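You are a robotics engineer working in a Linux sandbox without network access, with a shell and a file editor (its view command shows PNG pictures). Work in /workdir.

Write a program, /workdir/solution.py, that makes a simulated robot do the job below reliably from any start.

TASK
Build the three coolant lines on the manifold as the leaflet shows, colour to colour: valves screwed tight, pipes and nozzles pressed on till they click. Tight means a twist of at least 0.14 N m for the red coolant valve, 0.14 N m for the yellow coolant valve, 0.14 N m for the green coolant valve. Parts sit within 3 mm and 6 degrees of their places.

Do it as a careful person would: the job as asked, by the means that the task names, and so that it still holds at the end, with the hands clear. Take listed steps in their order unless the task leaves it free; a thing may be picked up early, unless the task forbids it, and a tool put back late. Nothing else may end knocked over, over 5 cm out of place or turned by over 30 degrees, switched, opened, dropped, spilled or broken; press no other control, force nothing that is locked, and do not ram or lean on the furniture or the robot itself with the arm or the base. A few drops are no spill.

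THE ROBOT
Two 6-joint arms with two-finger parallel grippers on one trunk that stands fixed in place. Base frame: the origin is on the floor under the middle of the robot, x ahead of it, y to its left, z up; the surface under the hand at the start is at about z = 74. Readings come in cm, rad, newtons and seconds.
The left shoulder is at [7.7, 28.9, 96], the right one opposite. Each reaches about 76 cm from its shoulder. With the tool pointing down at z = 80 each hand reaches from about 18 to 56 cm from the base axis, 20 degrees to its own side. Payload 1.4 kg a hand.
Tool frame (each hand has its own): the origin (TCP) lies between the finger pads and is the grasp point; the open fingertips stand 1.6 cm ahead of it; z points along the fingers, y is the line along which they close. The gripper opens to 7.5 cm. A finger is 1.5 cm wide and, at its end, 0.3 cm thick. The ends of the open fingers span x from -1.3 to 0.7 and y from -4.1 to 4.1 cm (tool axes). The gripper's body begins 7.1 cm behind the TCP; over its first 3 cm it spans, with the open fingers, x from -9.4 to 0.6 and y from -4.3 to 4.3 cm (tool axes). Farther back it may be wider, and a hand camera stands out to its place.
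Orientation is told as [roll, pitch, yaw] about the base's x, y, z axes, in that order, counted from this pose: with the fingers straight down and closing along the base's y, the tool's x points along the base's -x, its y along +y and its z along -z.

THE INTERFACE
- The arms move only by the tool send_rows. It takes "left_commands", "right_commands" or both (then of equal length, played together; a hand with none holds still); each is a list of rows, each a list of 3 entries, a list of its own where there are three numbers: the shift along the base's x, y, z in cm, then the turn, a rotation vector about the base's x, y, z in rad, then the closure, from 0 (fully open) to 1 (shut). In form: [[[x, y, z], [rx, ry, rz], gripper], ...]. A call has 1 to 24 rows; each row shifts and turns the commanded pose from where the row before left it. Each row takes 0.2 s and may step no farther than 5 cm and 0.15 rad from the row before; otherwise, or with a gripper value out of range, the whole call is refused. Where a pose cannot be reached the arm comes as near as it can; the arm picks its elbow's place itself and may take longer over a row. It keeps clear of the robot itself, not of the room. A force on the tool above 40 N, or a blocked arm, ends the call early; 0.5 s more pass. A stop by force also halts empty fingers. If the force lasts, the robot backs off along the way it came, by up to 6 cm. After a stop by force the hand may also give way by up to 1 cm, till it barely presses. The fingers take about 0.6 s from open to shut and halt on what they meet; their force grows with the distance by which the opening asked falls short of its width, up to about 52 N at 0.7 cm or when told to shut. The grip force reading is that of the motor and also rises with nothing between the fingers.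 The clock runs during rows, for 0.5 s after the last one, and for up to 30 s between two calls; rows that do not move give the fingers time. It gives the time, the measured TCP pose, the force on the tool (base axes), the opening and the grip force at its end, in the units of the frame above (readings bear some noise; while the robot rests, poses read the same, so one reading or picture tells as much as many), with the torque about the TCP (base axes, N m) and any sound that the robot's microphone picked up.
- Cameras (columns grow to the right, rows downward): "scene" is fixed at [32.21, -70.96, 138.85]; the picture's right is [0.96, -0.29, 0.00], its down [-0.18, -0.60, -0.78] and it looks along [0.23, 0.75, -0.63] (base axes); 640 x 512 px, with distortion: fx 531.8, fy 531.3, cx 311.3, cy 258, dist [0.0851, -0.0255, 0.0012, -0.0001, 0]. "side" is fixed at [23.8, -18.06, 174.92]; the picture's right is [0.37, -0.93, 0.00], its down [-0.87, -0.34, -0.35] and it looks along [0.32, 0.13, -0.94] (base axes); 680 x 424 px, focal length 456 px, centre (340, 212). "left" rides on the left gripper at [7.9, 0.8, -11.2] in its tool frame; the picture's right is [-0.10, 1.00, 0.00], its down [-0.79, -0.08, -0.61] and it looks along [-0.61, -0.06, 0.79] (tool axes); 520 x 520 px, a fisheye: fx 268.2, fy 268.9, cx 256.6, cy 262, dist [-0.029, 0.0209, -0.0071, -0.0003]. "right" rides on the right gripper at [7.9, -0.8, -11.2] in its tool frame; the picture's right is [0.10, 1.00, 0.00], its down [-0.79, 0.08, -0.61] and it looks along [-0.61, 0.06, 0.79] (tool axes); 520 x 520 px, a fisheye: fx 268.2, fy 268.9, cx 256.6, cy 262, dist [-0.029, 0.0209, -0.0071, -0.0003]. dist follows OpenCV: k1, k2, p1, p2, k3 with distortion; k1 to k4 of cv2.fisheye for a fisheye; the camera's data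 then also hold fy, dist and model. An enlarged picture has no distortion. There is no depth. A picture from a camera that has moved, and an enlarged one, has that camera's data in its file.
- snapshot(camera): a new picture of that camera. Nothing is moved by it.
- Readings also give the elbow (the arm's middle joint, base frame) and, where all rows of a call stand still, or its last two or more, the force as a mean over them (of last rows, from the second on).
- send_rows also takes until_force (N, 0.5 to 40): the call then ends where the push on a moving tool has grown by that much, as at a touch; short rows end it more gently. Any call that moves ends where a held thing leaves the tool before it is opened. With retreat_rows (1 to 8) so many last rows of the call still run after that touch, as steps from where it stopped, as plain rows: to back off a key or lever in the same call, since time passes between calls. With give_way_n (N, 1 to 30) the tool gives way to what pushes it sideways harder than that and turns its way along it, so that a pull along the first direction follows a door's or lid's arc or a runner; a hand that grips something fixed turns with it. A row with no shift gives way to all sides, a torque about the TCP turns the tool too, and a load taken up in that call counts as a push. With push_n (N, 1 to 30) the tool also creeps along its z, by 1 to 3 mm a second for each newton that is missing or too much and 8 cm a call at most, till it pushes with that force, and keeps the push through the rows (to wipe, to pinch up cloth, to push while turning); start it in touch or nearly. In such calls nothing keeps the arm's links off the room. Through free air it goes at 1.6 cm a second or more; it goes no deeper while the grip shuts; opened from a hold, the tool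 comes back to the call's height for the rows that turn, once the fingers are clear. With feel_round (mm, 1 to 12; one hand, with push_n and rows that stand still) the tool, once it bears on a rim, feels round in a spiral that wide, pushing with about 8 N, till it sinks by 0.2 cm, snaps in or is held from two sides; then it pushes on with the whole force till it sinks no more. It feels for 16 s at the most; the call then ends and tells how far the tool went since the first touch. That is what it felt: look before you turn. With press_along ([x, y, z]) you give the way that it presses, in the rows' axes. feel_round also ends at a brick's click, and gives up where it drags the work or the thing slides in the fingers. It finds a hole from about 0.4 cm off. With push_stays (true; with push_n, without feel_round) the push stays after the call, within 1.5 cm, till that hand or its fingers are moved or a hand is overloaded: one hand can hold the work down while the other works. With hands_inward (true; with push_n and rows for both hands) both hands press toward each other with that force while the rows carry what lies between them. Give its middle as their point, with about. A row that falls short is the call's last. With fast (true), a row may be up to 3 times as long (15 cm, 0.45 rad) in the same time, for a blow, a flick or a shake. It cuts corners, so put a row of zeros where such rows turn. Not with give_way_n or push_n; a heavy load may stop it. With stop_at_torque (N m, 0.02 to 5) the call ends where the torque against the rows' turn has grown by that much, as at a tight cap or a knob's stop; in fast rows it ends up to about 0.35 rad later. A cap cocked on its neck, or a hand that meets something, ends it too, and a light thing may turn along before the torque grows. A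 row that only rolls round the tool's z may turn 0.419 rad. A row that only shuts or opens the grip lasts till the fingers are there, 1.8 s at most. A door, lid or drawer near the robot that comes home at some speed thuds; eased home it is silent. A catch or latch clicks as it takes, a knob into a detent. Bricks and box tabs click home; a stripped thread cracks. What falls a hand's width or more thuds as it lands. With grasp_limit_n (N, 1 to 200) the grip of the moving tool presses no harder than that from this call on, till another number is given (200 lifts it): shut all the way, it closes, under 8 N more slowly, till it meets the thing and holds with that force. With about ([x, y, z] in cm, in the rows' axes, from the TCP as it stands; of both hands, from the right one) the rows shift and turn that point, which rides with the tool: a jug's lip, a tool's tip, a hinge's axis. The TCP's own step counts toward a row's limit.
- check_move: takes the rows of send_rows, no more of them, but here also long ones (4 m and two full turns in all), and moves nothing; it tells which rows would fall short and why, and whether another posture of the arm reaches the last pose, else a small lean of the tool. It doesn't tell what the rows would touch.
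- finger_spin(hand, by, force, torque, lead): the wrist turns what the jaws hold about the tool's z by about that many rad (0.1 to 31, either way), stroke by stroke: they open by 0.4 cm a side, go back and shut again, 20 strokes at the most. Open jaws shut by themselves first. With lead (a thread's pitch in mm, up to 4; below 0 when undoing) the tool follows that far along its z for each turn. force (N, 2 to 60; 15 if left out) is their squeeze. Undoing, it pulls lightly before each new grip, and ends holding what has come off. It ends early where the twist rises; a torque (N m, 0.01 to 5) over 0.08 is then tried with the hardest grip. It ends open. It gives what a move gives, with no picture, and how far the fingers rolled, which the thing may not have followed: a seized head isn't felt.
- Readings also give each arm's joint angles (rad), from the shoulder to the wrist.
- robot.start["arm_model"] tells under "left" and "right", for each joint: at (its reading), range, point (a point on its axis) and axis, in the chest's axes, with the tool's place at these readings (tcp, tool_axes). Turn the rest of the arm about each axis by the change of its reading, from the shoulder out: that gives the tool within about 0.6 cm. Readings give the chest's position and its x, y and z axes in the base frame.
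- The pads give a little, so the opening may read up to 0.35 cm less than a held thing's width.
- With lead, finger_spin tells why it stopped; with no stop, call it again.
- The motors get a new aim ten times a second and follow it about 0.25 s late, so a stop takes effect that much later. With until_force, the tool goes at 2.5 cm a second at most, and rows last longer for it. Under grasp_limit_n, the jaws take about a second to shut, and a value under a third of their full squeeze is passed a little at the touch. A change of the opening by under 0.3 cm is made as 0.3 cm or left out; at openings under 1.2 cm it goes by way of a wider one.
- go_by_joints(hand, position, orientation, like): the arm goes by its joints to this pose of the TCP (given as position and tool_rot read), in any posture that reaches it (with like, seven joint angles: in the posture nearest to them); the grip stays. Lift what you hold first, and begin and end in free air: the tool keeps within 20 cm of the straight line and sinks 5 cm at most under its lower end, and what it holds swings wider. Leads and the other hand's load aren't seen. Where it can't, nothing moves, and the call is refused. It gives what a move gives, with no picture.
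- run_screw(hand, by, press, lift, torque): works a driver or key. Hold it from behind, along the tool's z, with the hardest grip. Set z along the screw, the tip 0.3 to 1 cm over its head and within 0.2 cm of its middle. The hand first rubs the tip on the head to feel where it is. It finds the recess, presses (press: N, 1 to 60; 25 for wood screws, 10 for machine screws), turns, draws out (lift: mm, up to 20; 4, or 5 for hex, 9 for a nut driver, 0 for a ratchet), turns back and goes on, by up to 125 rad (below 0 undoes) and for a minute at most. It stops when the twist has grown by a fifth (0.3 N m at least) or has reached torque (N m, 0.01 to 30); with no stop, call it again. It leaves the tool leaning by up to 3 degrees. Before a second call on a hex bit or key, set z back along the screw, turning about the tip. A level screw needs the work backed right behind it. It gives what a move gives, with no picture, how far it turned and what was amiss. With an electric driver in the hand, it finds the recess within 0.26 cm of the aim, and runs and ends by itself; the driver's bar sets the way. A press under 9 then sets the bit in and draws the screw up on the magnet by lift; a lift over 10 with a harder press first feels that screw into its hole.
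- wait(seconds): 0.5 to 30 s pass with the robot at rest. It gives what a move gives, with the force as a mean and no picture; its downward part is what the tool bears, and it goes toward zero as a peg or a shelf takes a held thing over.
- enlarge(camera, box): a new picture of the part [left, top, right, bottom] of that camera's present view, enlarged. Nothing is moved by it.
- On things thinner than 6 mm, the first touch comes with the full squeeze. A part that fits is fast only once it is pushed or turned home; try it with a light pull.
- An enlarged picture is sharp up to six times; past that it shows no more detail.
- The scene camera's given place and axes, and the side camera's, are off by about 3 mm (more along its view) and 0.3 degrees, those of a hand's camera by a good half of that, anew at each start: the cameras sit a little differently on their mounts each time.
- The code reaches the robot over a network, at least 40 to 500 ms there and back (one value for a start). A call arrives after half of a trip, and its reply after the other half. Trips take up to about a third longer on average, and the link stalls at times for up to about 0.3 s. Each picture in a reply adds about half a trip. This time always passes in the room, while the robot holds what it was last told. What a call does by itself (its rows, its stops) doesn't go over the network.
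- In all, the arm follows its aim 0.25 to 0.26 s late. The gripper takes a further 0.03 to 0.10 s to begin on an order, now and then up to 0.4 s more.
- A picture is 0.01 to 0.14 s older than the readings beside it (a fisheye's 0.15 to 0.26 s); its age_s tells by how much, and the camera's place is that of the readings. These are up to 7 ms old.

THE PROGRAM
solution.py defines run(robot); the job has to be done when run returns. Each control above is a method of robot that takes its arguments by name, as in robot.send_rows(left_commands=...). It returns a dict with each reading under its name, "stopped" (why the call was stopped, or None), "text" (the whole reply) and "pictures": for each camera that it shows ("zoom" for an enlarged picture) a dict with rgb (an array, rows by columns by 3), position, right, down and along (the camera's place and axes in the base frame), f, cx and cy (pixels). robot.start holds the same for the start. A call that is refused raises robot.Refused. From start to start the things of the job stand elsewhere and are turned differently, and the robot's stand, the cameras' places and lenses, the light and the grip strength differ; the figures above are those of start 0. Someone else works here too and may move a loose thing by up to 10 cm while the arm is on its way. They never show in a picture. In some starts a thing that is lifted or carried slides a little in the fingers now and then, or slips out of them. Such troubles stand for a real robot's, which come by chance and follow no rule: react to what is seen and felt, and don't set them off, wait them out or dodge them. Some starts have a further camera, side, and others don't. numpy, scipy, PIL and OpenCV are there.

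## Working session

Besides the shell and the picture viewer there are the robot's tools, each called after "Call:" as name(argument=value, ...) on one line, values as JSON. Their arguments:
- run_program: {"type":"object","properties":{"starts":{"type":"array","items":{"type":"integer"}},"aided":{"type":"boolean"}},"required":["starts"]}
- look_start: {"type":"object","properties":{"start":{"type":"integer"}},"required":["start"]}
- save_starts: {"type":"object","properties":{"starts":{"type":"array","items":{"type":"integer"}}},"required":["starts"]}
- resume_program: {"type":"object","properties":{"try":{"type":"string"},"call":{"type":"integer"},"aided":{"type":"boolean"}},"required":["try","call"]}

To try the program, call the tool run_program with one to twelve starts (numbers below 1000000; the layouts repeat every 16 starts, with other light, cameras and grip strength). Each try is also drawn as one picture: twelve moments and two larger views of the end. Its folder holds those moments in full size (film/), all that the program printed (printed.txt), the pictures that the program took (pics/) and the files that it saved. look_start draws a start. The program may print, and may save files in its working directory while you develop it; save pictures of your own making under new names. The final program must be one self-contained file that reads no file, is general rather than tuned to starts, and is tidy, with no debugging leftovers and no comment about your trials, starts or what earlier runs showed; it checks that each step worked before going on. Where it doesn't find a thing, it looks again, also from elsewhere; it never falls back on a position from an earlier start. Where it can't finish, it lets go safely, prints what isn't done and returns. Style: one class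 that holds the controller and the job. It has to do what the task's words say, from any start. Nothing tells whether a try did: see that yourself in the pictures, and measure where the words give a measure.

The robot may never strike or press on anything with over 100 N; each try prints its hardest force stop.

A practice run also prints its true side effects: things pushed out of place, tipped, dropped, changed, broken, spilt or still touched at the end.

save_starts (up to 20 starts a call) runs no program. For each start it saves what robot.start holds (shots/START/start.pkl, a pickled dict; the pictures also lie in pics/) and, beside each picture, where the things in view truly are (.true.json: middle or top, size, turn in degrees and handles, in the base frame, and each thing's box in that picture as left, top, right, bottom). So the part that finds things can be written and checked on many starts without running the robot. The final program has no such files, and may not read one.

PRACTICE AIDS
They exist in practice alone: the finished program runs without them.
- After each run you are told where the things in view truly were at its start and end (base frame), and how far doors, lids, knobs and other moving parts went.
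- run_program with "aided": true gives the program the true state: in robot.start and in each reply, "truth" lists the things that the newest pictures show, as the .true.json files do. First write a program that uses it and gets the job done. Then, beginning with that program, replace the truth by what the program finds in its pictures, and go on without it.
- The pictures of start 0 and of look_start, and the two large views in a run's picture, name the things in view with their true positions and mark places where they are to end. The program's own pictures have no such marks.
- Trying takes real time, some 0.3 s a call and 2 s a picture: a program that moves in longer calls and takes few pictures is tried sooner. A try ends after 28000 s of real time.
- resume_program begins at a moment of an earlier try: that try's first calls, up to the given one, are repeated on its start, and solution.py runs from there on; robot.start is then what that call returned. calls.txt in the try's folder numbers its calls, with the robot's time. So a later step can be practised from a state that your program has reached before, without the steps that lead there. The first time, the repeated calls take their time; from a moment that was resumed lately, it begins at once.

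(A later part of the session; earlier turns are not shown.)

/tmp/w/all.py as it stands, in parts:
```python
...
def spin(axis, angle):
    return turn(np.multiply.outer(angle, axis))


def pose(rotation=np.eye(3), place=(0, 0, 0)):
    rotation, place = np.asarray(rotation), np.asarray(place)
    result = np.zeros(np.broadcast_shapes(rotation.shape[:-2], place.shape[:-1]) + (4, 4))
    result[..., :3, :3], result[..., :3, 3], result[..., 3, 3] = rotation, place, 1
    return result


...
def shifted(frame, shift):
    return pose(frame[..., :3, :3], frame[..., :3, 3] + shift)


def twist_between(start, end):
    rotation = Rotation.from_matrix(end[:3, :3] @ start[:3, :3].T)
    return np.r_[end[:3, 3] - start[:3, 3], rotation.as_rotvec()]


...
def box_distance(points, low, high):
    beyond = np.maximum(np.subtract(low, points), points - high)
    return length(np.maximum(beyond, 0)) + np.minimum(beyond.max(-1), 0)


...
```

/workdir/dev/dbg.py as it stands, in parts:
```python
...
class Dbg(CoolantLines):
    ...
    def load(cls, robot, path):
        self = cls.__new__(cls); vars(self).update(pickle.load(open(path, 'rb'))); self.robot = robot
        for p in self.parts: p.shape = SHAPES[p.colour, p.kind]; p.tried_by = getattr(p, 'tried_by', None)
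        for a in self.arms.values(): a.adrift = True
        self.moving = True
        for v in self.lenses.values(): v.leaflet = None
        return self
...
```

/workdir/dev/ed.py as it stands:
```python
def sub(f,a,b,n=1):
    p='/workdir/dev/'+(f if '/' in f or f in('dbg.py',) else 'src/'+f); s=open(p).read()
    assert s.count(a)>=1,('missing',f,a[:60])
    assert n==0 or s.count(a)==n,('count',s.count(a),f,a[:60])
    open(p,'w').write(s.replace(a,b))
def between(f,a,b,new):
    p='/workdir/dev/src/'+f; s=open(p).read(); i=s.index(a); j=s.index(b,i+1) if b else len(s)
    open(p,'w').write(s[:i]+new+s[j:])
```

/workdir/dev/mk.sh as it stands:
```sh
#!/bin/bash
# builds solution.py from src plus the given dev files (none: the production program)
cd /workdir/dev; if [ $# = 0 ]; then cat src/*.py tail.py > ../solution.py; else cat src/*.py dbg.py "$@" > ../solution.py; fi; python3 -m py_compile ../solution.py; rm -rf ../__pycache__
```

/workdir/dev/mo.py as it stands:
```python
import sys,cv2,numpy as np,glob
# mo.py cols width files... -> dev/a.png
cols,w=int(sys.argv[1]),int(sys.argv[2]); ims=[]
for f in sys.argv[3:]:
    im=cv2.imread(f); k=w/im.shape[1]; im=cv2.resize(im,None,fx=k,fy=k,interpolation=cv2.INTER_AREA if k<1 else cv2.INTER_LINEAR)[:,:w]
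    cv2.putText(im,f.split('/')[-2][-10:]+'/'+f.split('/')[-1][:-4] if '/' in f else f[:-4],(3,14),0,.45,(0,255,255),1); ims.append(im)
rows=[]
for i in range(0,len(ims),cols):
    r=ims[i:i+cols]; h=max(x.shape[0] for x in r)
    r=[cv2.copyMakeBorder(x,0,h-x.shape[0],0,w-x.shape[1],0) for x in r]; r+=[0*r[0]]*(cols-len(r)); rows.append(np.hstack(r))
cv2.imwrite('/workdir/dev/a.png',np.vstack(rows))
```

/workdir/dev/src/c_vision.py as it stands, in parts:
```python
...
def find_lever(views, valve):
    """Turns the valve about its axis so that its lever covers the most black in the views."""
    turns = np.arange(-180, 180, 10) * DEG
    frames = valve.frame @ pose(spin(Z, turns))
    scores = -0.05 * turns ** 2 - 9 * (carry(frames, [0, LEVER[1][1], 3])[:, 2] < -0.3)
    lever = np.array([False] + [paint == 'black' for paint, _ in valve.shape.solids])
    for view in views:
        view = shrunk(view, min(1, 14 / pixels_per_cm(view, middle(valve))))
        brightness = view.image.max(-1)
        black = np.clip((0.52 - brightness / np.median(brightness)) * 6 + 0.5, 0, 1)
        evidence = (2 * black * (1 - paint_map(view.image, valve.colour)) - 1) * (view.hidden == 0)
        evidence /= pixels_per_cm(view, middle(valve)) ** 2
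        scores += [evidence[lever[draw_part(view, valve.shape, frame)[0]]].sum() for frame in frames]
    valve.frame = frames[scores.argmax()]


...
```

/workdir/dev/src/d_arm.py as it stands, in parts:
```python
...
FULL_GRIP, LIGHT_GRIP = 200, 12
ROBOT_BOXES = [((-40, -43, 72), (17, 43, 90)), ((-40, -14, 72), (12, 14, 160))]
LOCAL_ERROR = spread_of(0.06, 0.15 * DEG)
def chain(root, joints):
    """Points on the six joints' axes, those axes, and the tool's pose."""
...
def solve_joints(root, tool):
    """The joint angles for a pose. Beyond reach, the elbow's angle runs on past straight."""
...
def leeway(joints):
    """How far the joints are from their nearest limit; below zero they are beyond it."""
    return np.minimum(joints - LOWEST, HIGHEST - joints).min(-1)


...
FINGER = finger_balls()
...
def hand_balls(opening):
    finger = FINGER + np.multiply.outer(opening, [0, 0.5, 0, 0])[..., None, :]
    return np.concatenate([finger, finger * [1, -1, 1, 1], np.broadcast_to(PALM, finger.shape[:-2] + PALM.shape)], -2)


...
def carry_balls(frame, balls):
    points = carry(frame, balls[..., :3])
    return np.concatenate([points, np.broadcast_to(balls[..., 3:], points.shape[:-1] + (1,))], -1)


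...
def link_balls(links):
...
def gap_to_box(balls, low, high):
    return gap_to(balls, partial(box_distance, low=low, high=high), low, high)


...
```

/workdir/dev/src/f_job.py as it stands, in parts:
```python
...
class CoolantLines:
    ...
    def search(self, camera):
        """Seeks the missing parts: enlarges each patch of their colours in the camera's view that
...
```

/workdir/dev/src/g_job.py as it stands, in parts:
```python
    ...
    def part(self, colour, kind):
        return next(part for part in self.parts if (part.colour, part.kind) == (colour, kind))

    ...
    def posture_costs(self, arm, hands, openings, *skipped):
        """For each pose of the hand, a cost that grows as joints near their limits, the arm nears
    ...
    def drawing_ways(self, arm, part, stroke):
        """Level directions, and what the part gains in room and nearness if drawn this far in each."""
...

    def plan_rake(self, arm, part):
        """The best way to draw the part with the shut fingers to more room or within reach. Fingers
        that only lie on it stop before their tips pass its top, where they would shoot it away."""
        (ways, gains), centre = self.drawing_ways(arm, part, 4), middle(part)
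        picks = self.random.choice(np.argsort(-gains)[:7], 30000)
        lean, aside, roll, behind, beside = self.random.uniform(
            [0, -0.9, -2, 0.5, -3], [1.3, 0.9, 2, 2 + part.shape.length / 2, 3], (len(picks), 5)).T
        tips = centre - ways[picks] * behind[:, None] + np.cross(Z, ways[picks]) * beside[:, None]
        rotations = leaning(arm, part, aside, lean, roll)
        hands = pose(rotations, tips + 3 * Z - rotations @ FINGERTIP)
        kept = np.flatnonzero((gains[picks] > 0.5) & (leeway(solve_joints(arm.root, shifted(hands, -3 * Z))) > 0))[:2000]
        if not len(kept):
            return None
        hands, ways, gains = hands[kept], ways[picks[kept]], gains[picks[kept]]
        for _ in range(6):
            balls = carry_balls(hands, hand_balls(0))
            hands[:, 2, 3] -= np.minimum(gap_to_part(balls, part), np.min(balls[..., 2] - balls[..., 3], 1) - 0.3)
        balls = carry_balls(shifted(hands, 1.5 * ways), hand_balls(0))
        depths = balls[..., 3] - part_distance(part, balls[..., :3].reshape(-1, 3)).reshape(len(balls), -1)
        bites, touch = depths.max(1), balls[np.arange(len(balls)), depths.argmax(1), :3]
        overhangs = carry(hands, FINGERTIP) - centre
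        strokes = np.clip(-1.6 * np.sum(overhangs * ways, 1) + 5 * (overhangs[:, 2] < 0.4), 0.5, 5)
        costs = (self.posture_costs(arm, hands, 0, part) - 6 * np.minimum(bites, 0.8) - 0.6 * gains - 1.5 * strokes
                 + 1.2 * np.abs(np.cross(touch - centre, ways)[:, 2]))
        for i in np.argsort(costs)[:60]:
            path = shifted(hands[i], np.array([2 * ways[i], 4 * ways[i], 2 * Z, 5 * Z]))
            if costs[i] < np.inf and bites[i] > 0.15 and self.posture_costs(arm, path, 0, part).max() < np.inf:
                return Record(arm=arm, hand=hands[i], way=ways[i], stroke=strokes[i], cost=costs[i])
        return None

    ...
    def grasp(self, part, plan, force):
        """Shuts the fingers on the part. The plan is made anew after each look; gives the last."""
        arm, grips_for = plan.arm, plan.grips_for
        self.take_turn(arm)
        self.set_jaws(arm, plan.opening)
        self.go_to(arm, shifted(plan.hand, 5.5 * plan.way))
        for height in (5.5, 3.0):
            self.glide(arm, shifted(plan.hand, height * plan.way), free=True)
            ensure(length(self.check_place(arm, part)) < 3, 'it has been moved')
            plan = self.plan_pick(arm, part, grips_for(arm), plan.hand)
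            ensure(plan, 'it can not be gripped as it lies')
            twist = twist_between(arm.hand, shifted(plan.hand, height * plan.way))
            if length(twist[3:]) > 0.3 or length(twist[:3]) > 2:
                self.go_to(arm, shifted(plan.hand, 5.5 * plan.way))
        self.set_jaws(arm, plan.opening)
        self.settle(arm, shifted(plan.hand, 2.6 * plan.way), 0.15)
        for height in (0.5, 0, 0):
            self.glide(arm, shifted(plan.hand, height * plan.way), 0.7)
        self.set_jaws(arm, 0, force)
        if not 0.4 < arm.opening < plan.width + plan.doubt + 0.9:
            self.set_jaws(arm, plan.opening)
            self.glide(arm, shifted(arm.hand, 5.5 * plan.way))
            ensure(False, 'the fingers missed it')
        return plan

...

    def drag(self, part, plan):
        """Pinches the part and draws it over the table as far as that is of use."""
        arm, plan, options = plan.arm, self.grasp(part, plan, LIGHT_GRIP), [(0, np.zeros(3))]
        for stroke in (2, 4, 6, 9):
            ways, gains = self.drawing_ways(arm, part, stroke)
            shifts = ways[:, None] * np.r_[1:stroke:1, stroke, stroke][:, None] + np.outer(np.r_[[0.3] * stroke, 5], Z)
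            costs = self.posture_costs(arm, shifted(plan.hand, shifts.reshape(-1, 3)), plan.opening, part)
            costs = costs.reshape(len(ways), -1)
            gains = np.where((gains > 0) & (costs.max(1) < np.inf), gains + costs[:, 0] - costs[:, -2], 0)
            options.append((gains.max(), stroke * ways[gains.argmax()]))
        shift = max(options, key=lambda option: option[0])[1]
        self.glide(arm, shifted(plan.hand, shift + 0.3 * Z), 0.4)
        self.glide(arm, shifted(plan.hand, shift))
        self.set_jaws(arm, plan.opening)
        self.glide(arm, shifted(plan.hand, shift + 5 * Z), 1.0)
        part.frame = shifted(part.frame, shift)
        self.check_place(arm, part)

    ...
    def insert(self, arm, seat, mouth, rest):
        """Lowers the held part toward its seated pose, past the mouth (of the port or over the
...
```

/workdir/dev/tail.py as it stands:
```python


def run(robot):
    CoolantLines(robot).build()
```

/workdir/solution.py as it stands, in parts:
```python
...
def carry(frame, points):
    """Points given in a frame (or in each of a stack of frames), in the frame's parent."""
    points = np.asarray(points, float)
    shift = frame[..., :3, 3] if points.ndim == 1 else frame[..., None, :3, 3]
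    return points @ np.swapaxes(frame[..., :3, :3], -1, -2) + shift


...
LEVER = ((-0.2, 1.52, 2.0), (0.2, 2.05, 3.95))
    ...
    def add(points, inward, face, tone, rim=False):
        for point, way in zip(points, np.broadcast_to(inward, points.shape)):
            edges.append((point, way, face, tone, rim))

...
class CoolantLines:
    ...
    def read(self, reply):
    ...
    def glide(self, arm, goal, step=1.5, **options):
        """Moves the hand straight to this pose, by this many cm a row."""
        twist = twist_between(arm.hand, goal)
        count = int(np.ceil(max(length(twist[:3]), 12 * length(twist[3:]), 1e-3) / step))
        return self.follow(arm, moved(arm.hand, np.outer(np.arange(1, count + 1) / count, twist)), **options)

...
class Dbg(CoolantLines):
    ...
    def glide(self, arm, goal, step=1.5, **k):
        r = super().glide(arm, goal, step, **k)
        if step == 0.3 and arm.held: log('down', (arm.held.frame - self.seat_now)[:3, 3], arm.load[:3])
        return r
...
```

```bash
cd /workdir; cut -c1-210 runs/047_start179/log.txt | head -120
```

```text
 335.4 recognise ['side', 'scene'] green ['valve'] [28.26 28.21  1.76] ['green valve [28.25 28.21  1.8 ] head -131 slope 5 sc 0.92'] 1.3s
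 335.4 STEP 10 handy_pick green valve [28.25 28.21  1.8 ] head -131 slope 5 sc 0.92 cpu 3
 335.4 DRAG green valve [28.25 28.21  1.8 ] head -131 slope 5 sc 0.92 right cost 4.6 open 5.1 w 3.3 foot [-1.85  2.62  3.5 ] slant -30 lean 54 q [ 1. 80. 37. 17. 32. 25.]
 351.1 measure right ['right', 'side', 'scene'] False fix 0.0 0.0 own 0.20 hand [ 0.11  0.05  0.36  0.14 -0.23  0.06] [('green', 'valve', np.float64(25.0), np.float64(0.2))]
 351.1 check_place [-0.03 -0.1  -0.71] green valve [28.22 28.11  1.09] head -129 slope 0 sc 0.81
 351.1 replan right cost 6.3 open 5.0 w 3.2 foot [-1.67  1.25  3.09] slant -43 lean 53 q [-1. 82. 34. 16. 22.  5.]
 361.9 measure right ['right', 'side', 'scene'] False fix 0.0 0.0 own 0.51 hand [-0.01  0.02  0.02  0.02 -0.01  0.01] [('green', 'valve', np.float64(64.0), np.float64(0.51))]
 361.9 check_place [ 0.05 -0.08  0.03] green valve [28.26 28.04  1.12] head -130 slope -1 sc 0.77
 361.9 replan right cost 6.1 open 5.3 w 3.5 foot [-1.12  1.63  2.48] slant -39 lean 53 q [-1. 85. 28. 20. 25. 17.]
 368.7 settle 1 [ 0.06 -0.05  0.11  0.14  0.09 -0.16]
 374.3 shut 3.3
 384.4 measure right ['right', 'side', 'scene'] True fix 0.0 0.0 own 0.68 hand [ 0.1  -0.07  0.16 -0.01 -0.21  0.01] [('green', 'valve', np.float64(123.0), np.float64(0.63))]
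 384.4 check_place [0.68 0.54 0.11] green valve [24.94 28.57  1.22] head -157 slope 1 sc 0.75
 384.4 dragged green valve [24.94 28.57  1.22] head -157 slope 1 sc 0.75
 384.4 PICK green valve [24.94 28.57  1.22] head -157 slope 1 sc 0.75 right cost 4.0 open 4.1 w 2.3 foot [-0.96  0.    2.2 ] slant -40 lean 49 q [-1. 78. 40. 17. 16. 14.]
 396.9 measure right ['right', 'side', 'scene'] True fix 0.0 0.0 own 0.61 hand [ 0.   -0.02  0.01  0.04 -0.14  0.06] [('green', 'valve', np.float64(129.0), np.float64(0.68))]
 396.9 check_place [0.16 0.12 0.12] green valve [25.11 28.69  1.34] head -158 slope 1 sc 0.81
 396.9 replan right cost 4.1 open 4.1 w 2.3 foot [-0.96  0.    1.85] slant -40 lean 49 q [-1. 80. 36. 18. 17. 14.]
 401.6 measure right ['right', 'side', 'scene'] True fix 0.0 0.0 own 0.59 hand [ 0.03 -0.01  0.07  0.11 -0.12 -0.  ] [('green', 'valve', np.float64(124.0), np.float64(0.67))]
 401.6 check_place [-0.01 -0.01 -0.05] green valve [25.09 28.68  1.3 ] head -158 slope 1 sc 0.76
 401.6 replan right cost 4.3 open 4.1 w 2.3 foot [-0.96  0.    2.2 ] slant -40 lean 49 q [-1. 80. 37. 19. 16. 14.]
 406.7 settle 2 [-0.05 -0.13  0.01 -0.17  0.21 -0.15]
 411.1 shut 3.3
 415.9 TROUBLE green valve RuntimeError('the fingers missed it')
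 425.1 STEP 11 handy_pick green valve [25.09 28.68  1.3 ] head -158 slope 1 sc 0.76 cpu 22
 426.3 RAKE green valve [25.09 28.68  1.3 ] head -158 slope 1 sc 0.76
 426.3 rake plan right cost -14.1 stroke 5.00 way [-0.87 -0.5 ] tip [2.74 1.65 2.65] lean 59 [ 1. 78. 43.  6. 26. 17.]
 430.8 shut 0.0
 443.2 measure right ['right', 'side', 'scene'] True fix 0.0 0.0 own 0.54 hand [ 0.03  0.01  0.06  0.09 -0.07 -0.01] [('green', 'valve', np.float64(132.0), np.float64(0.66))]
 443.2 check_place [-0.17  0.21 -0.02] green valve [24.92 28.89  1.28] head -158 slope 1 sc 0.77
 448.1 settle 2 [ 0.05 -0.1   0.09  0.07 -0.01 -0.08]
 457.0 measure right ['right', 'side', 'scene'] True fix 2.0 0.08 own 0.60 hand [ 0.05  0.21  0.05  0.27 -0.08 -0.14] [('green', 'valve', np.float64(147.0), np.float64(0.67))]
 457.0 check_place [-1.08 -1.1  -0.15] green valve [21.24 26.29  1.12] head -154 slope -0 sc 0.86
 457.0 raked green valve [21.24 26.29  1.12] head -154 slope -0 sc 0.86
 457.0 DRAG green valve [21.24 26.29  1.12] head -154 slope -0 sc 0.86 right cost 3.4 open 4.6 w 2.8 foot [-2.22  1.15  2.91] slant -48 lean 43 q [ 3. 73. 45. 32. 31. 33.]
 473.1 measure right ['right', 'side', 'scene'] True fix 4.0 0.16 own 0.69 hand [ 0.04 -0.01 -0.03 -0.04  0.06 -0.17] [('green', 'valve', np.float64(175.0), np.float64(0.75))]
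 473.1 check_place [-0.11  0.    0.17] green valve [21.13 26.29  1.29] head -154 slope -0 sc 0.85
 473.1 replan right cost 3.3 open 4.5 w 2.7 foot [-2.25  0.78  3.03] slant -51 lean 42 q [ 4. 74. 43. 33. 29. 24.]
 481.4 measure right ['right', 'side', 'scene'] True fix 4.0 0.16 own 0.62 hand [ 0.   -0.    0.01 -0.02  0.02  0.  ] [('green', 'valve', np.float64(134.0), np.float64(0.67))]
 481.4 check_place [ 0.03 -0.02 -0.05] green valve [21.16 26.28  1.25] head -153 slope 0 sc 0.75
 481.4 replan right cost 3.4 open 4.4 w 2.6 foot [-1.37  0.56  2.52] slant -48 lean 44 q [ 3. 75. 42. 30. 29. 21.]
 492.3 settle 5 [-0.12 -0.03 -0.21 -0.08  0.23  0.24]
 497.9 shut 2.32
 509.1 measure right ['right', 'side', 'scene'] True fix 45.0 0.98 own 0.60 hand [-0.01  0.07  0.07  0.01  0.06  0.05] [('green', 'valve', np.float64(151.0), np.float64(0.58))]
 509.1 check_place [-0.   -0.    0.07] green valve [15.16 26.27  1.31] head -167 slope -4 sc 0.88
 509.1 dragged green valve [15.16 26.27  1.31] head -167 slope -4 sc 0.88
 509.1 PICK green valve [15.16 26.27  1.31] head -167 slope -4 sc 0.88 right cost 3.4 open 4.1 w 2.3 foot [-0.48 -0.    0.98] slant -60 lean 34 q [ 3. 68. 52. 33. 19. 29.]
 521.6 measure right ['right', 'side', 'scene'] True fix 28.0 0.97 own 0.83 hand [-0.04 -0.01 -0.06 -0.05 -0.03 -0.01] [('green', 'valve', np.float64(246.0), np.float64(0.8))]
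 521.6 check_place [-0.   -0.06  0.18] green valve [15.16 26.21  1.49] head -166 slope -4 sc 0.87
 521.6 replan right cost 3.1 open 4.1 w 2.3 foot [-0.48 -0.    0.58] slant -60 lean 34 q [ 3. 69. 51. 33. 19. 29.]
 526.5 measure right ['right', 'side', 'scene'] True fix 27.0 1.0 own 0.67 hand [ 0.04 -0.03 -0.   -0.07  0.04 -0.01] [('green', 'valve', np.float64(217.0), np.float64(0.71))]
 526.5 check_place [-0.08 -0.    0.  ] green valve [15.07 26.21  1.49] head -166 slope -4 sc 0.84
 526.5 replan right cost 3.1 open 4.1 w 2.3 foot [-0.48  0.    0.57] slant -60 lean 34 q [ 3. 68. 52. 33. 19. 29.]
 535.7 settle 6 [ 0.    0.02  0.02  0.03 -0.06  0.2 ]
 539.9 shut 2.24
 544.9 measure right ['right', 'right', 'side', 'scene'] False fix 16.0 0.64 own 0.76 hand [-0.04  0.01  0.01 -0.01 -0.17  0.12] [('green', 'valve', np.float64(282.0), np.float64(0.77))]
 544.9 grip open 2.24 foot [-0.34 -0.04  0.87] slant -58.4 skew 1.2 foot at [18.03 26.58  4.71] tilt [-56.04 -11.57]
 544.9 picked 2.24
 557.0   call 186 send_rows STOP stopped in row 8 (right hand): the held thing left the tool; the commanded pose is now the measured one ['heard: thud', 'stopped in row 8 (right hand): the held thing left the t
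 557.0 TROUBLE green valve RuntimeError('it slipped out of the fingers')
 563.4 STEP 12 handy_pick green valve ? cpu 53
 564.6 recognise ['side'] green ['valve'] [ 21.79 -60.37   1.5 ] [] 0.1s
 564.6 recognise ['scene', 'side'] green ['valve'] [-24.67 -34.69   1.5 ] ['green valve [-24.54 -34.69   1.34] head 17 slope -3 sc 0.89'] 1.5s
 564.6 PICK green valve [-24.54 -34.69   1.34] head 17 slope -3 sc 0.89 right cost 6.9 open 3.2 w 2.3 foot [ 4.65 -0.    2.74] slant 70 lean 26 q [-99.  28. 138.  35.  19. -70.]
 578.6   call 203 send_rows   ["right hand out of reach, approached as far as the arm can: row 10 (row 10: the arm would meet the robot's body; short by 1.2 cm and 0.087 rad)"]
 581.5   call 206 send_rows   ["right hand out of reach, approached as far as the arm can: row 1 (row 1: the arm would meet the robot's body; short by 0.9 cm and 0.052 rad)"]
 582.7 measure right ['right', 'side', 'scene'] True fix 52.0 0.28 own 0.51 hand [ 0.02  0.05 -0.22  0.62 -0.07  0.01] [('green', 'valve', np.float64(210.0), np.float64(0.85))]
 582.7 check_place [-0.02 -0.05  0.3 ] green valve [-24.57 -34.74   1.65] head 17 slope -3 sc 0.89
 582.7 replan right cost 6.8 open 3.2 w 2.3 foot [4.65 0.   2.74] slant 70 lean 26 q [-99.  26. 139.  36.  19. -70.]
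 588.5   call 214 send_rows   ["right hand out of reach, approached as far as the arm can: row 1 (row 1: the arm would meet the robot's body; short by 1.1 cm and 0.035 rad)"]
 589.7 measure right ['right', 'side', 'scene'] True fix 46.0 0.25 own 0.47 hand [-0.02 -0.04  0.02  0.11  0.08  0.04] [('green', 'valve', np.float64(212.0), np.float64(0.84))]
 589.7 check_place [ 0.01  0.   -0.  ] green valve [-24.56 -34.74   1.64] head 17 slope -3 sc 0.90
 589.7 replan right cost 6.7 open 3.2 w 2.3 foot [4.65 0.   2.74] slant 70 lean 26 q [-99.  26. 139.  36.  19. -70.]
 595.7   call 222 send_rows   ["right hand out of reach, approached as far as the arm can: row 1 (row 1: the arm would meet the robot's body; short by 1.0 cm and 0.052 rad)"]
 599.5   call 226 send_rows   ["right hand out of reach, approached as far as the arm can: row 1 (row 1: the arm would meet the robot's body; short by 1.2 cm and 0.035 rad)"]
 602.5   call 229 send_rows   ["right hand out of reach, approached as far as the arm can: row 1 (row 1: the arm would meet the robot's body; short by 1.3 cm and 0.035 rad)"]
 605.5   call 232 send_rows   ["right hand out of reach, approached as far as the arm can: row 1 (row 1: the arm would meet the robot's body; short by 1.2 cm and 0.035 rad)"]
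 608.5   call 235 send_rows   ["right hand out of reach, approached as far as the arm can: row 1 (row 1: the arm would meet the robot's body; short by 1.3 cm and 0.035 rad)"]
 611.4   call 238 send_rows   ["right hand out of reach, approached as far as the arm can: row 1 (row 1: the arm would meet the robot's body; short by 1.3 cm and 0.035 rad)"]
 614.4   call 241 send_rows   ["right hand out of reach, approached as far as the arm can: row 1 (row 1: the arm would meet the robot's body; short by 1.3 cm and 0.035 rad)"]
 617.4   call 244 send_rows   ["right hand out of reach, approached as far as the arm can: row 1 (row 1: the arm would meet the robot's body; short by 1.3 cm and 0.035 rad)"]
 620.4   call 247 send_rows   ["right hand out of reach, approached as far as the arm can: row 1 (row 1: the arm would meet the robot's body; short by 1.3 cm and 0.035 rad)"]
 620.4 settle 24 [-0.99  0.35 -3.07  2.21  1.56  2.87]
 620.4 TROUBLE green valve RuntimeError('the hand does not get to it')
```

```bash
cd /workdir; ls runs/047_start179/v0{374,411,539,544,582,589}*; python3 dev/mo.py 3 500 runs/047_start179/v0374*{right,side}* runs/047_start179/v0411*right* runs/047_start179/v0544*right* runs/047_start179/v0589*
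```

```text
runs/047_start179/v0544_051_right_m.jpg
runs/047_start179/v0544_052_right_m.jpg
runs/047_start179/v0544_053_side_m.jpg
runs/047_start179/v0544_054_scene_m.jpg
runs/047_start179/v0582_058_right_m.jpg
runs/047_start179/v0582_059_side_m.jpg
runs/047_start179/v0582_060_scene_m.jpg
runs/047_start179/v0589_061_right_m.jpg
runs/047_start179/v0589_062_side_m.jpg
runs/047_start179/v0589_063_scene_m.jpgls: cannot access 'runs/047_start179/v0374*': No such file or directory
ls: cannot access 'runs/047_start179/v0411*': No such file or directory
ls: cannot access 'runs/047_start179/v0539*': No such file or directory
[ WARN:0@0.019] global loadsave.cpp:275 findDecoder imread_('runs/047_start179/v0374*right*'): can't open/read file: check file path/integrity
Traceback (most recent call last):
  File "/workdir/dev/mo.py", line 5, in <module>
    im=cv2.imread(f); k=w/im.shape[1]; im=cv2.resize(im,None,fx=k,fy=k,interpolation=cv2.INTER_AREA if k<1 else cv2.INTER_LINEAR)[:,:w]
                          ^^^^^^^^
AttributeError: 'NoneType' object has no attribute 'shape'
```

View /workdir/dev/a.png

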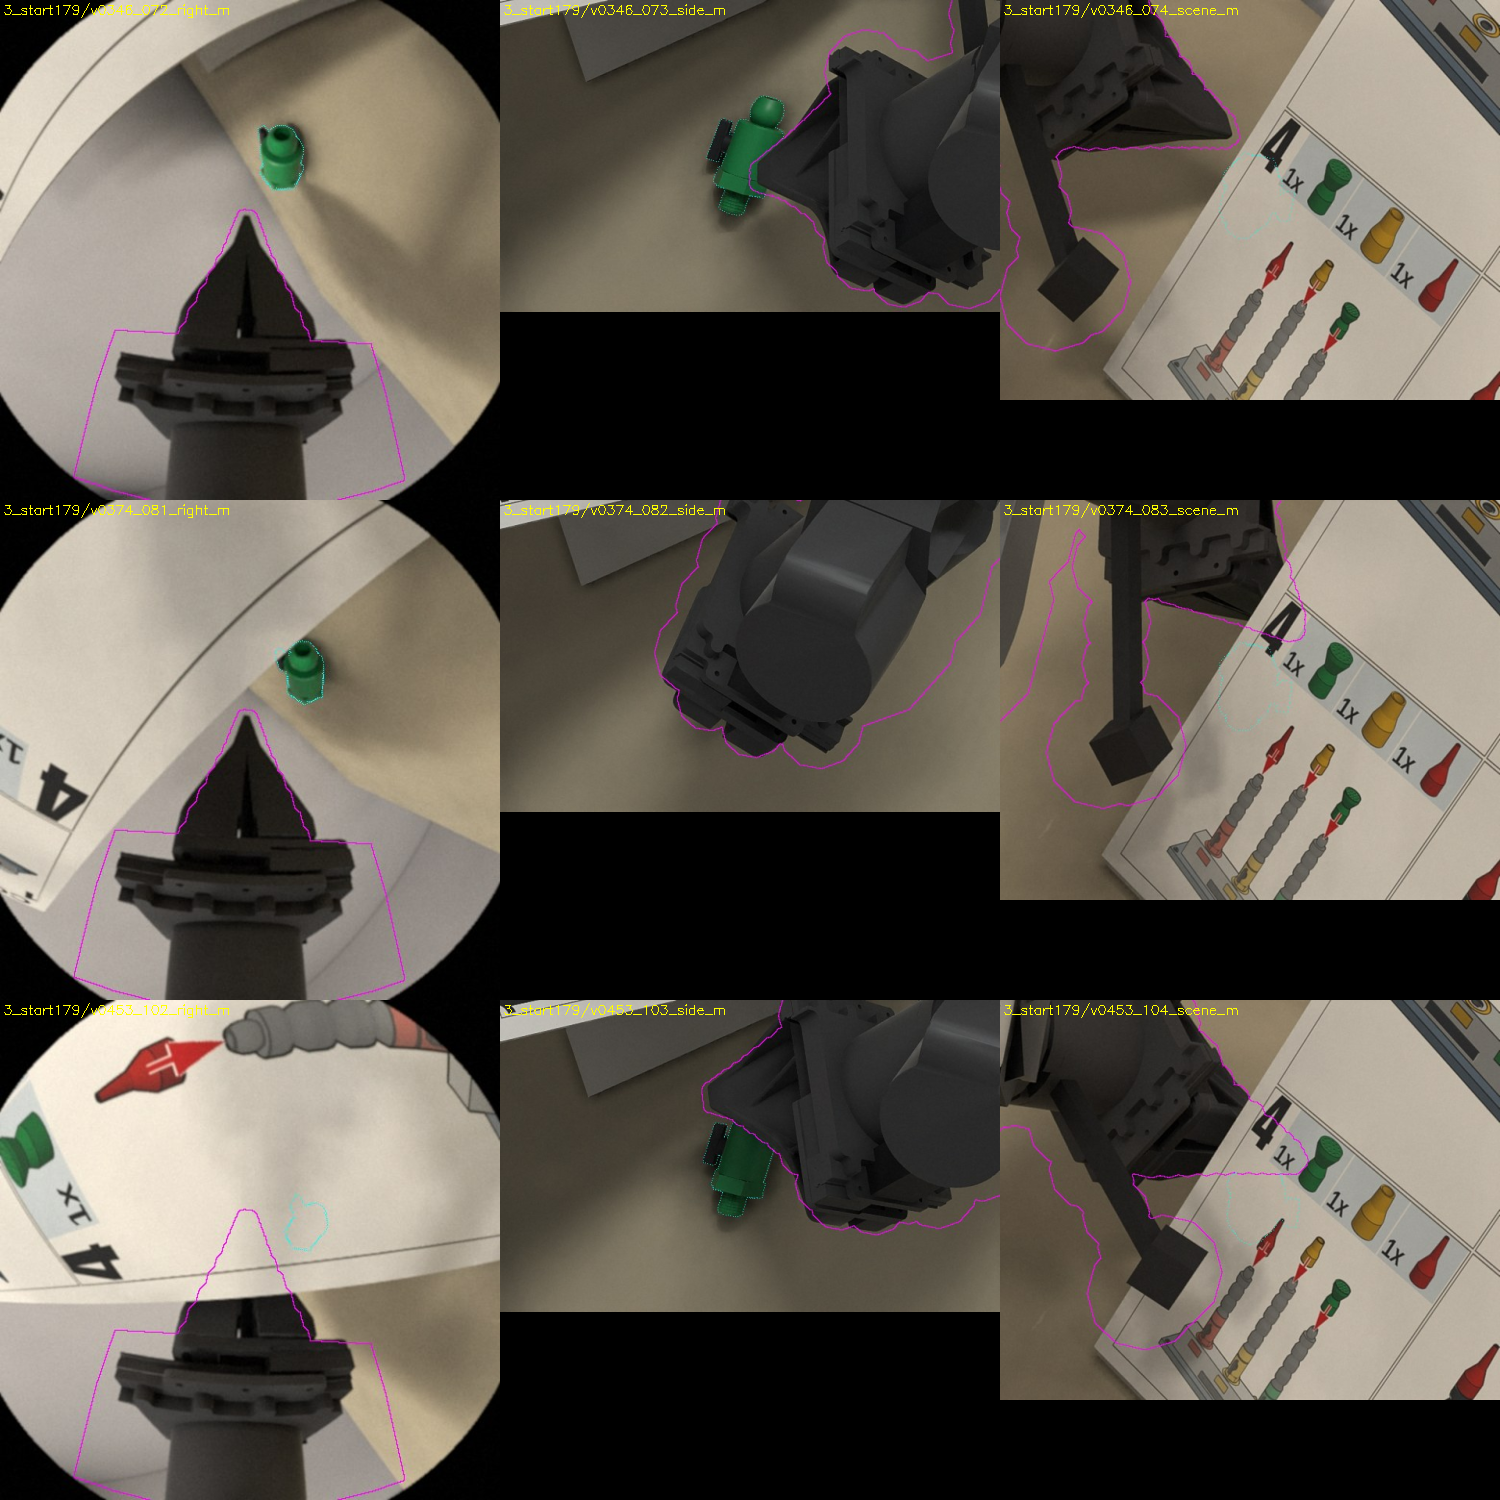

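```bash
cd /workdir; ls runs/047_start179/*shut*; python3 dev/mo.py 3 400 $(ls runs/047_start179/*right_shut* | sed -n '1p;2p;5p') runs/047_start179/v0544_052* runs/047_start179/v0544_053* runs/047_start179/v0401*right* runs/047_start179/v0589*
```

```text
runs/047_start179/v0375_009_right_shut.jpg
runs/047_start179/v0375_010_side_shut.jpg
runs/047_start179/v0375_011_scene_shut.jpg
runs/047_start179/v0412_021_right_shut.jpg
runs/047_start179/v0412_022_side_shut.jpg
runs/047_start179/v0412_023_scene_shut.jpg
runs/047_start179/v0499_036_right_shut.jpg
runs/047_start179/v0499_037_side_shut.jpg
runs/047_start179/v0499_038_scene_shut.jpg
runs/047_start179/v0541_048_right_shut.jpg
runs/047_start179/v0541_049_side_shut.jpg
runs/047_start179/v0541_050_scene_shut.jpg
```

View /workdir/dev/a.png

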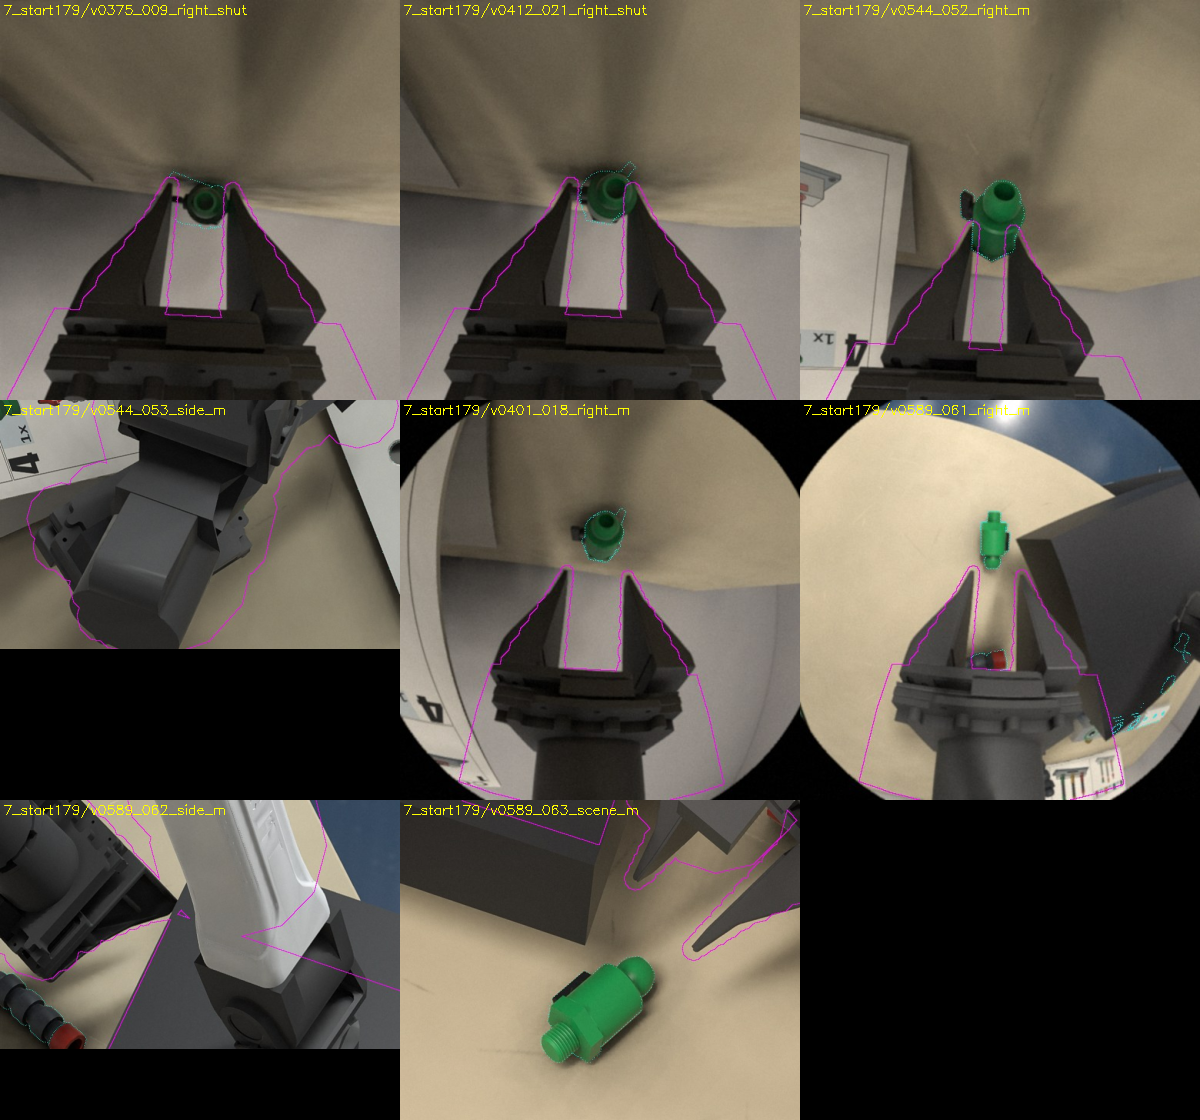

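```bash
cd /workdir/dev; cat > x35.py <<'E'
@guarded
def run(robot):
    import re
    job = Dbg(robot); rng = np.random.default_rng(0); out = []
    arm = job.arms['right']
    def gap(h):
        q = solve_joints(arm.base, h); b = np.concatenate([link_balls(chain(arm.base, q))[..., 4:, :], carry_balls(h, hand_balls(7.5))], -2)
        return np.min([gap_to_box(b, *box) for box in ROBOT_BOXES], 0), leeway(q)
    n = 0
    while n < 160:
        front = n % 2
        p = np.array([rng.uniform(17, 30), rng.uniform(-45, 5), rng.uniform(76, 90)]) if front else np.array([rng.uniform(-10, 20), rng.uniform(-56, -43), rng.uniform(76, 86)])
        R = spin(Z, rng.uniform(-np.pi, np.pi)) @ spin(Y, np.pi - rng.uniform(0, 1.3)) @ spin(Z, rng.uniform(-np.pi, np.pi))
        way = X if front else -Y
        hs = shifted(pose(R, p), np.outer(np.arange(23)[::-1] * 0.4, way))
        g, lee = gap(hs)
        if lee.min() < 0.1 or g[0] < 2.99 or g[-1] > -2: continue
        tw0 = twist_between(arm.command, hs[0])
        rows = [[tw0[:3].tolist(), tw0[3:].tolist(), 0.0]] + [[(-0.4 * way).tolist(), [0, 0, 0], 0.0]] * 22
        r = robot.r.check_move(right_commands=rows); n += 1
        out.append((hs, r['text']))
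    pickle.dump((out, arm.base), open('cm.pkl', 'wb'))
E
./mk.sh x35.py
```

```text
(no output)
```

Call:
run_program(starts=[0])

```text
start 0: the program ran to its end; ended at 29 s after 160 calls; force stops 0; side effects: none; picture: runs/048_start0/film.png
truly, at the start (base frame, cm): red coolant valve middle [71.9, 25.8, 75.2], turned 127.0 degrees; short jointed pipe middle [39.1, -28.8, 75.2], turned -160.0 degrees; red needle nozzle middle [57.2, 4.9, 74.9], turned 101.0 degrees; yellow coolant valve middle [55.7, 37.3, 75.2], turned 11.0 degrees; long jointed pipe middle [52.5, -27.4, 81.1], turned -90.0 degrees; yellow wide nozzle middle [37.1, 2.6, 75.1], turned 126.0 degrees; green coolant valve middle [49.8, 6.7, 75.2], turned -82.0 degrees; medium jointed pipe middle [52.5, -34.0, 80.1], turned -90.0 degrees; green shower nozzle middle [35.9, 9.2, 75.4], turned -53.0 degrees
truly, at the end (base frame, cm): red coolant valve middle [71.9, 25.8, 75.2], turned 127.0 degrees; short jointed pipe middle [39.1, -28.8, 75.2], turned -160.0 degrees; red needle nozzle middle [57.2, 4.9, 74.9], turned 101.0 degrees; yellow coolant valve middle [55.7, 37.3, 75.2], turned 11.0 degrees; long jointed pipe middle [52.5, -27.4, 81.1], turned -90.0 degrees; yellow wide nozzle middle [37.1, 2.6, 75.1], turned 126.0 degrees; green coolant valve middle [49.8, 6.7, 75.2], turned -82.0 degrees; medium jointed pipe middle [52.5, -34.0, 80.1], turned -90.0 degrees; green shower nozzle middle [35.9, 9.2, 75.4], turned -53.0 degrees
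```

```bash
cd /workdir/dev; cat > t24.py <<'E'
from lib import *
out,base=pickle.load(open('/workdir/runs/048_start0/cm.pkl','rb'))
for hs,t in out[:5]: print(t[:420].replace('\n',' | ')); print()
E
python3 t24.py
```

```text
right hand would fall short: row 1, 2, 3, 4, 5, 6, 7, 8, 9, 10, 11, 12, 13, 14, 15, 16, 17, 18, 19, 20, 21, 22, 23 (row 1: the arm would meet the robot's body; short by 33.5 cm and 1.553 rad; no clear posture reaches the last pose from here; it does with the tool turned by [0.227, 0.14, 0.017] rad about the base axes)

every row is in reach

right hand would fall short: row 1, 2, 3, 4, 5, 6, 7, 8, 9, 10, 11, 12, 13, 14, 15, 16, 17, 18, 19, 20, 21, 22, 23 (row 1: the arm would meet the robot's body; short by 24.1 cm and 1.466 rad; no clear posture reaches the last pose from here)

every row is in reach

right hand would fall short: row 1, 2, 3, 4, 5, 6, 7, 8, 9, 10, 11, 12, 13, 14, 15, 16, 17, 18, 19, 20, 21, 22, 23 (row 1: the arm would meet the robot's body; short by 24.9 cm and 1.012 rad; no clear posture reaches the last pose from here; it does with the tool turned by [0.14, 0.14, -0.175] rad about the base axes)
```

```bash
cd /workdir/dev; cat > t24.py <<'E'
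from lib import *
import re
out,base=pickle.load(open('/workdir/runs/048_start0/cm.pkl','rb'))
res=[]
for n,(hs,t) in enumerate(out):
    q=solve_joints(base,hs); b=np.concatenate([link_balls(chain(base,q))[...,4:,:],carry_balls(hs,hand_balls(7.5))],-2)
    d=box_distance(b[...,:3],*ROBOT_BOXES[0])-b[...,3]
    m=re.search(r'fall short: row (\d+).*?\(row \d+: (.*?);',t)
    if not m: k=22; why='none'
    else:
        k=int(m[1])-1; why=m[2]
        if k==0: continue
    i=d[k].argmin(); names=['link%d'%j for j in range(7)]+['finger']*(2*len(FINGER))+['palm']*16+['wrist']*4+['stalk']*5+['cam']*2
    res.append((n%2,why[-12:],names[i],d[k].min(),b[k,i]))
for r in sorted(res,key=lambda r:(r[0],r[1],r[2],r[3])): print(r[0],r[1],r[2],'%.1f'%r[3],r[4])
E
python3 t24.py
```

```text
0 none cam -3.4 [  9.54 -41.72  87.95   2.1 ]
0 none cam -2.5 [  7.15 -42.59  87.67   2.1 ]
0 none cam -2.2 [ 16.9  -41.56  89.53   2.1 ]
0 none cam -2.1 [ 16.87 -42.96  88.28   2.1 ]
0 robot's body cam -2.4 [  6.12 -42.43  89.66   2.1 ]
0 robot's body cam -1.4 [ 17.04 -43.71  84.74   2.1 ]
0 robot's body cam -0.8 [ 15.62 -44.28  86.01   2.1 ]
0 robot's body finger -2.0 [ 13.38 -42.1   89.05   1.15]
0 robot's body finger -0.8 [ 11.9  -42.95  89.3    0.73]
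0 robot's body finger -0.4 [  5.34 -42.78  86.28   0.15]
0 robot's body finger -0.3 [ 17.08 -43.4   86.45   0.73]
0 robot's body finger 0.4 [ 16.59 -44.55  86.69   1.15]
1 none cam -4.3 [ 14.3  -34.7   87.78   2.1 ]
1 none cam -3.7 [15.38 -5.01 88.34  2.1 ]
1 none cam -3.7 [ 14.13 -17.65  88.43   2.1 ]
1 none cam -3.3 [ 15.78 -39.81  88.44   2.1 ]
1 none cam -3.1 [ 15.79 -13.58  89.     2.1 ]
1 none cam -2.7 [ 15.32 -21.52  89.39   2.1 ]
1 none cam -2.6 [ 14.01 -29.8   89.47   2.1 ]
1 none cam -2.5 [16.56 -5.81 88.95  2.1 ]
1 none cam -2.4 [ 16.39 -28.82  89.7    2.1 ]
1 none cam -2.3 [ 16.46 -26.34  89.77   2.1 ]
1 none finger -2.8 [ 14.43 -32.12  87.25   0.2 ]
1 none finger -2.6 [ 14.55 -34.01  87.4    0.15]
1 none finger -2.5 [ 14.69 -34.59  86.93   0.15]
1 none finger -2.3 [ 15.83 -26.14  88.67   1.15]
1 none finger -2.2 [ 14.05 -10.85  87.9    0.15]
1 none finger -2.2 [ 15.12 -28.33  87.73   0.3 ]
1 none finger -2.0 [ 15.39 -38.21  88.45   0.45]
1 none finger -1.4 [ 15.72 -18.91  86.42   0.15]
1 robot's body cam -2.9 [ 16.21 -27.36  86.91   2.1 ]
1 robot's body cam -2.8 [ 16.31 -25.93  83.72   2.1 ]
1 robot's body cam -2.5 [ 16.56 -10.17  80.03   2.1 ]
1 robot's body cam -2.2 [16.89 -2.55 79.93  2.1 ]
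1 robot's body cam -2.1 [ 16.99 -19.59  89.91   2.1 ]
1 robot's body cam -2.1 [ 17.04 -29.21  86.36   2.1 ]
1 robot's body cam -1.9 [ 17.17 -33.76  82.88   2.1 ]
1 robot's body cam -1.8 [ 17.27 -38.07  86.39   2.1 ]
1 robot's body finger -2.9 [ 15.22 -27.02  73.95   1.15]
1 robot's body finger -2.8 [ 15.21 -34.4   88.     1.03]
1 robot's body finger -2.3 [ 15.87 -25.98  87.57   1.15]
1 robot's body finger -2.2 [ 15.68 -41.58  88.85   1.03]
1 robot's body finger -1.9 [ 16.23 -31.74  87.45   1.15]
1 robot's body finger -1.8 [ 16.28 -11.62  88.61   1.03]
1 robot's body finger -1.7 [ 15.44 -33.7   78.33   0.15]
1 robot's body finger -1.7 [ 15.8  -10.46  88.72   0.45]
1 robot's body finger -1.6 [ 16.52 -29.97  88.29   1.15]
1 robot's body finger -1.5 [ 16.63 -33.79  88.99   1.15]
1 robot's body finger -1.4 [16.09 -5.77 89.32  0.73]
1 robot's body finger -1.3 [ 16.56 -18.43  89.21   0.88]
1 robot's body finger -1.3 [ 16.88 -16.74  88.11   1.15]
1 robot's body finger -1.2 [ 16.91 -12.09  89.     1.15]
1 robot's body finger -1.2 [15.95 -5.11 80.96  0.15]
1 robot's body finger -1.2 [ 16.28 -14.53  89.12   0.45]
1 robot's body finger -1.2 [ 15.98 -34.95  84.77   0.15]
1 robot's body finger -1.1 [ 16.02 -20.07  81.68   0.15]
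1 robot's body finger -1.1 [ 16.02 -11.39  85.4    0.15]
1 robot's body finger -1.1 [16.02 -6.07 85.36  0.15]
1 robot's body finger -1.1 [ 16.91 -19.46  89.3    1.03]
1 robot's body finger -1.1 [ 16.06 -28.85  80.92   0.15]
1 robot's body finger -1.0 [ 17.15 -38.09  79.37   1.15]
1 robot's body finger -1.0 [ 16.15 -40.27  82.75   0.15]
1 robot's body finger -1.0 [ 16.19 -16.23  85.78   0.15]
1 robot's body finger -0.9 [ 17.24 -27.31  87.1    1.15]
1 robot's body finger -0.9 [ 16.25 -38.88  84.28   0.15]
1 robot's body finger -0.9 [ 16.29 -39.58  85.38   0.15]
1 robot's body finger -0.9 [ 17.29 -41.76  85.06   1.15]
1 robot's body finger -0.8 [ 17.34 -20.48  86.49   1.15]
1 robot's body finger -0.8 [ 17.4  -14.31  81.96   1.15]
1 robot's body finger -0.8 [ 17.4  -36.58  84.26   1.15]
1 robot's body finger -0.7 [ 17.4  -22.41  86.02   1.15]
1 robot's body finger -0.7 [ 17.44 -40.96  84.76   1.15]
1 robot's body finger -0.7 [ 17.47 -16.4   86.91   1.15]
1 robot's body finger -0.7 [17.48 -9.79 84.79  1.15]
1 robot's body finger -0.6 [ 17.53 -14.94  82.24   1.15]
1 robot's body finger -0.6 [ 17.55 -32.19  82.86   1.15]
1 robot's body finger -0.6 [ 17.57 -19.53  85.83   1.15]
1 robot's body finger -0.5 [17.68 -0.22 85.29  1.15]
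1 robot's body finger -0.5 [ 17.68 -27.88  81.33   1.15]
1 robot's body finger -0.5 [ 17.69 -17.06  80.07   1.15]
1 robot's body finger -0.4 [ 17.74 -12.57  82.01   1.15]
1 robot's body finger -0.3 [ 17.81 -17.    84.6    1.15]
1 robot's body palm -0.9 [ 17.57 -19.46  86.71   1.5 ]
1 robot's body wrist -2.0 [18.47 -6.99 80.12  3.5 ]
```

```bash
cd /workdir/dev; cat > /tmp/e3.py <<'E'
import sys; sys.path.insert(0,'/workdir/dev')
from ed import *
sub('d_arm.py','((-40, -43, 72), (17, 43, 90))','((-40, -44.5, 72), (17, 44.5, 90))')
sub('c_vision.py','9 * (carry(frames, [0, LEVER[1][1], 3])[:, 2] < -0.3)','9 * (frames[:, 2, 1] < -0.55)')
sub('g_job.py','plan.width + plan.doubt + 0.9','plan.width + plan.doubt + 1.1')
between('g_job.py','    def drag(self','        self.glide(arm, shifted(plan.hand, shift + 0.3','''    def plan_shift(self, part, plan):
        """The most useful shift over the table that the hand can make with the pinched part."""
        shifts, merits = [np.zeros(3)], [-np.inf]
        for stroke in (2, 4, 6, 9):
            for way, gain in zip(*self.drawing_ways(plan.arm, part, stroke)):
                if gain > 0:
                    path = np.vstack([np.linspace(way, stroke * way, stroke) + 0.3 * Z, stroke * way + 5 * Z])
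                    costs = self.posture_costs(plan.arm, shifted(plan.hand, path), plan.opening, part)
                    shifts.append(stroke * way)
                    merits.append(gain - costs[-2] - 0.3 * costs.max())
        return shifts[np.argmax(merits)]

    def drag(self, part, plan):
        """Pinches the part and draws it over the table."""
        plan = self.grasp(part, plan, LIGHT_GRIP)
        arm, shift = plan.arm, self.plan_shift(part, plan)
''')
s=open('/workdir/dev/src/g_job.py').read()
i=s.index('    def plan_shift'); j=s.index('    def drag(self'); blk=s[i:j]; s=s[:i]+s[j:]
k=s.index('    def plan_rake'); s=s[:k]+blk+s[k:]
open('/workdir/dev/src/g_job.py','w').write(s)
E
python3 /tmp/e3.py; ./mk.sh; cd ..; awk 'length>120{print FILENAME":"FNR": "length}' dev/src/*.py; python3 -m pyflakes solution.py 2>&1 | head; python3 - <<'E'
import re,ast
s=open('/workdir/solution.py').read(); t=ast.parse(s)
names=set()
for n in ast.walk(t):
    if isinstance(n,ast.FunctionDef): names.add(n.name)
for n in t.body:
    if isinstance(n,ast.Assign):
        for x in ast.walk(n.targets[0]):
            if isinstance(x,ast.Name): names.add(x.id)
    if isinstance(n,(ast.Import,ast.ImportFrom)):
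        for a in n.names: names.add(a.asname or a.name)
print([n for n in names if len(re.findall(r'\b'+n+r'\b',s))<2])
E
```

```text
dev/src/d_arm.py:196: 122
dev/src/e_grips.py:98: 125
dev/src/f_job.py:412: 129
dev/src/g_job.py:28: 124
dev/src/g_job.py:70: 124
dev/src/g_job.py:148: 121
dev/src/g_job.py:268: 125
dev/src/g_job.py:418: 122
dev/src/g_job.py:424: 121
dev/src/g_job.py:477: 122
python3.13: No module named pyflakes
['__init__']
```

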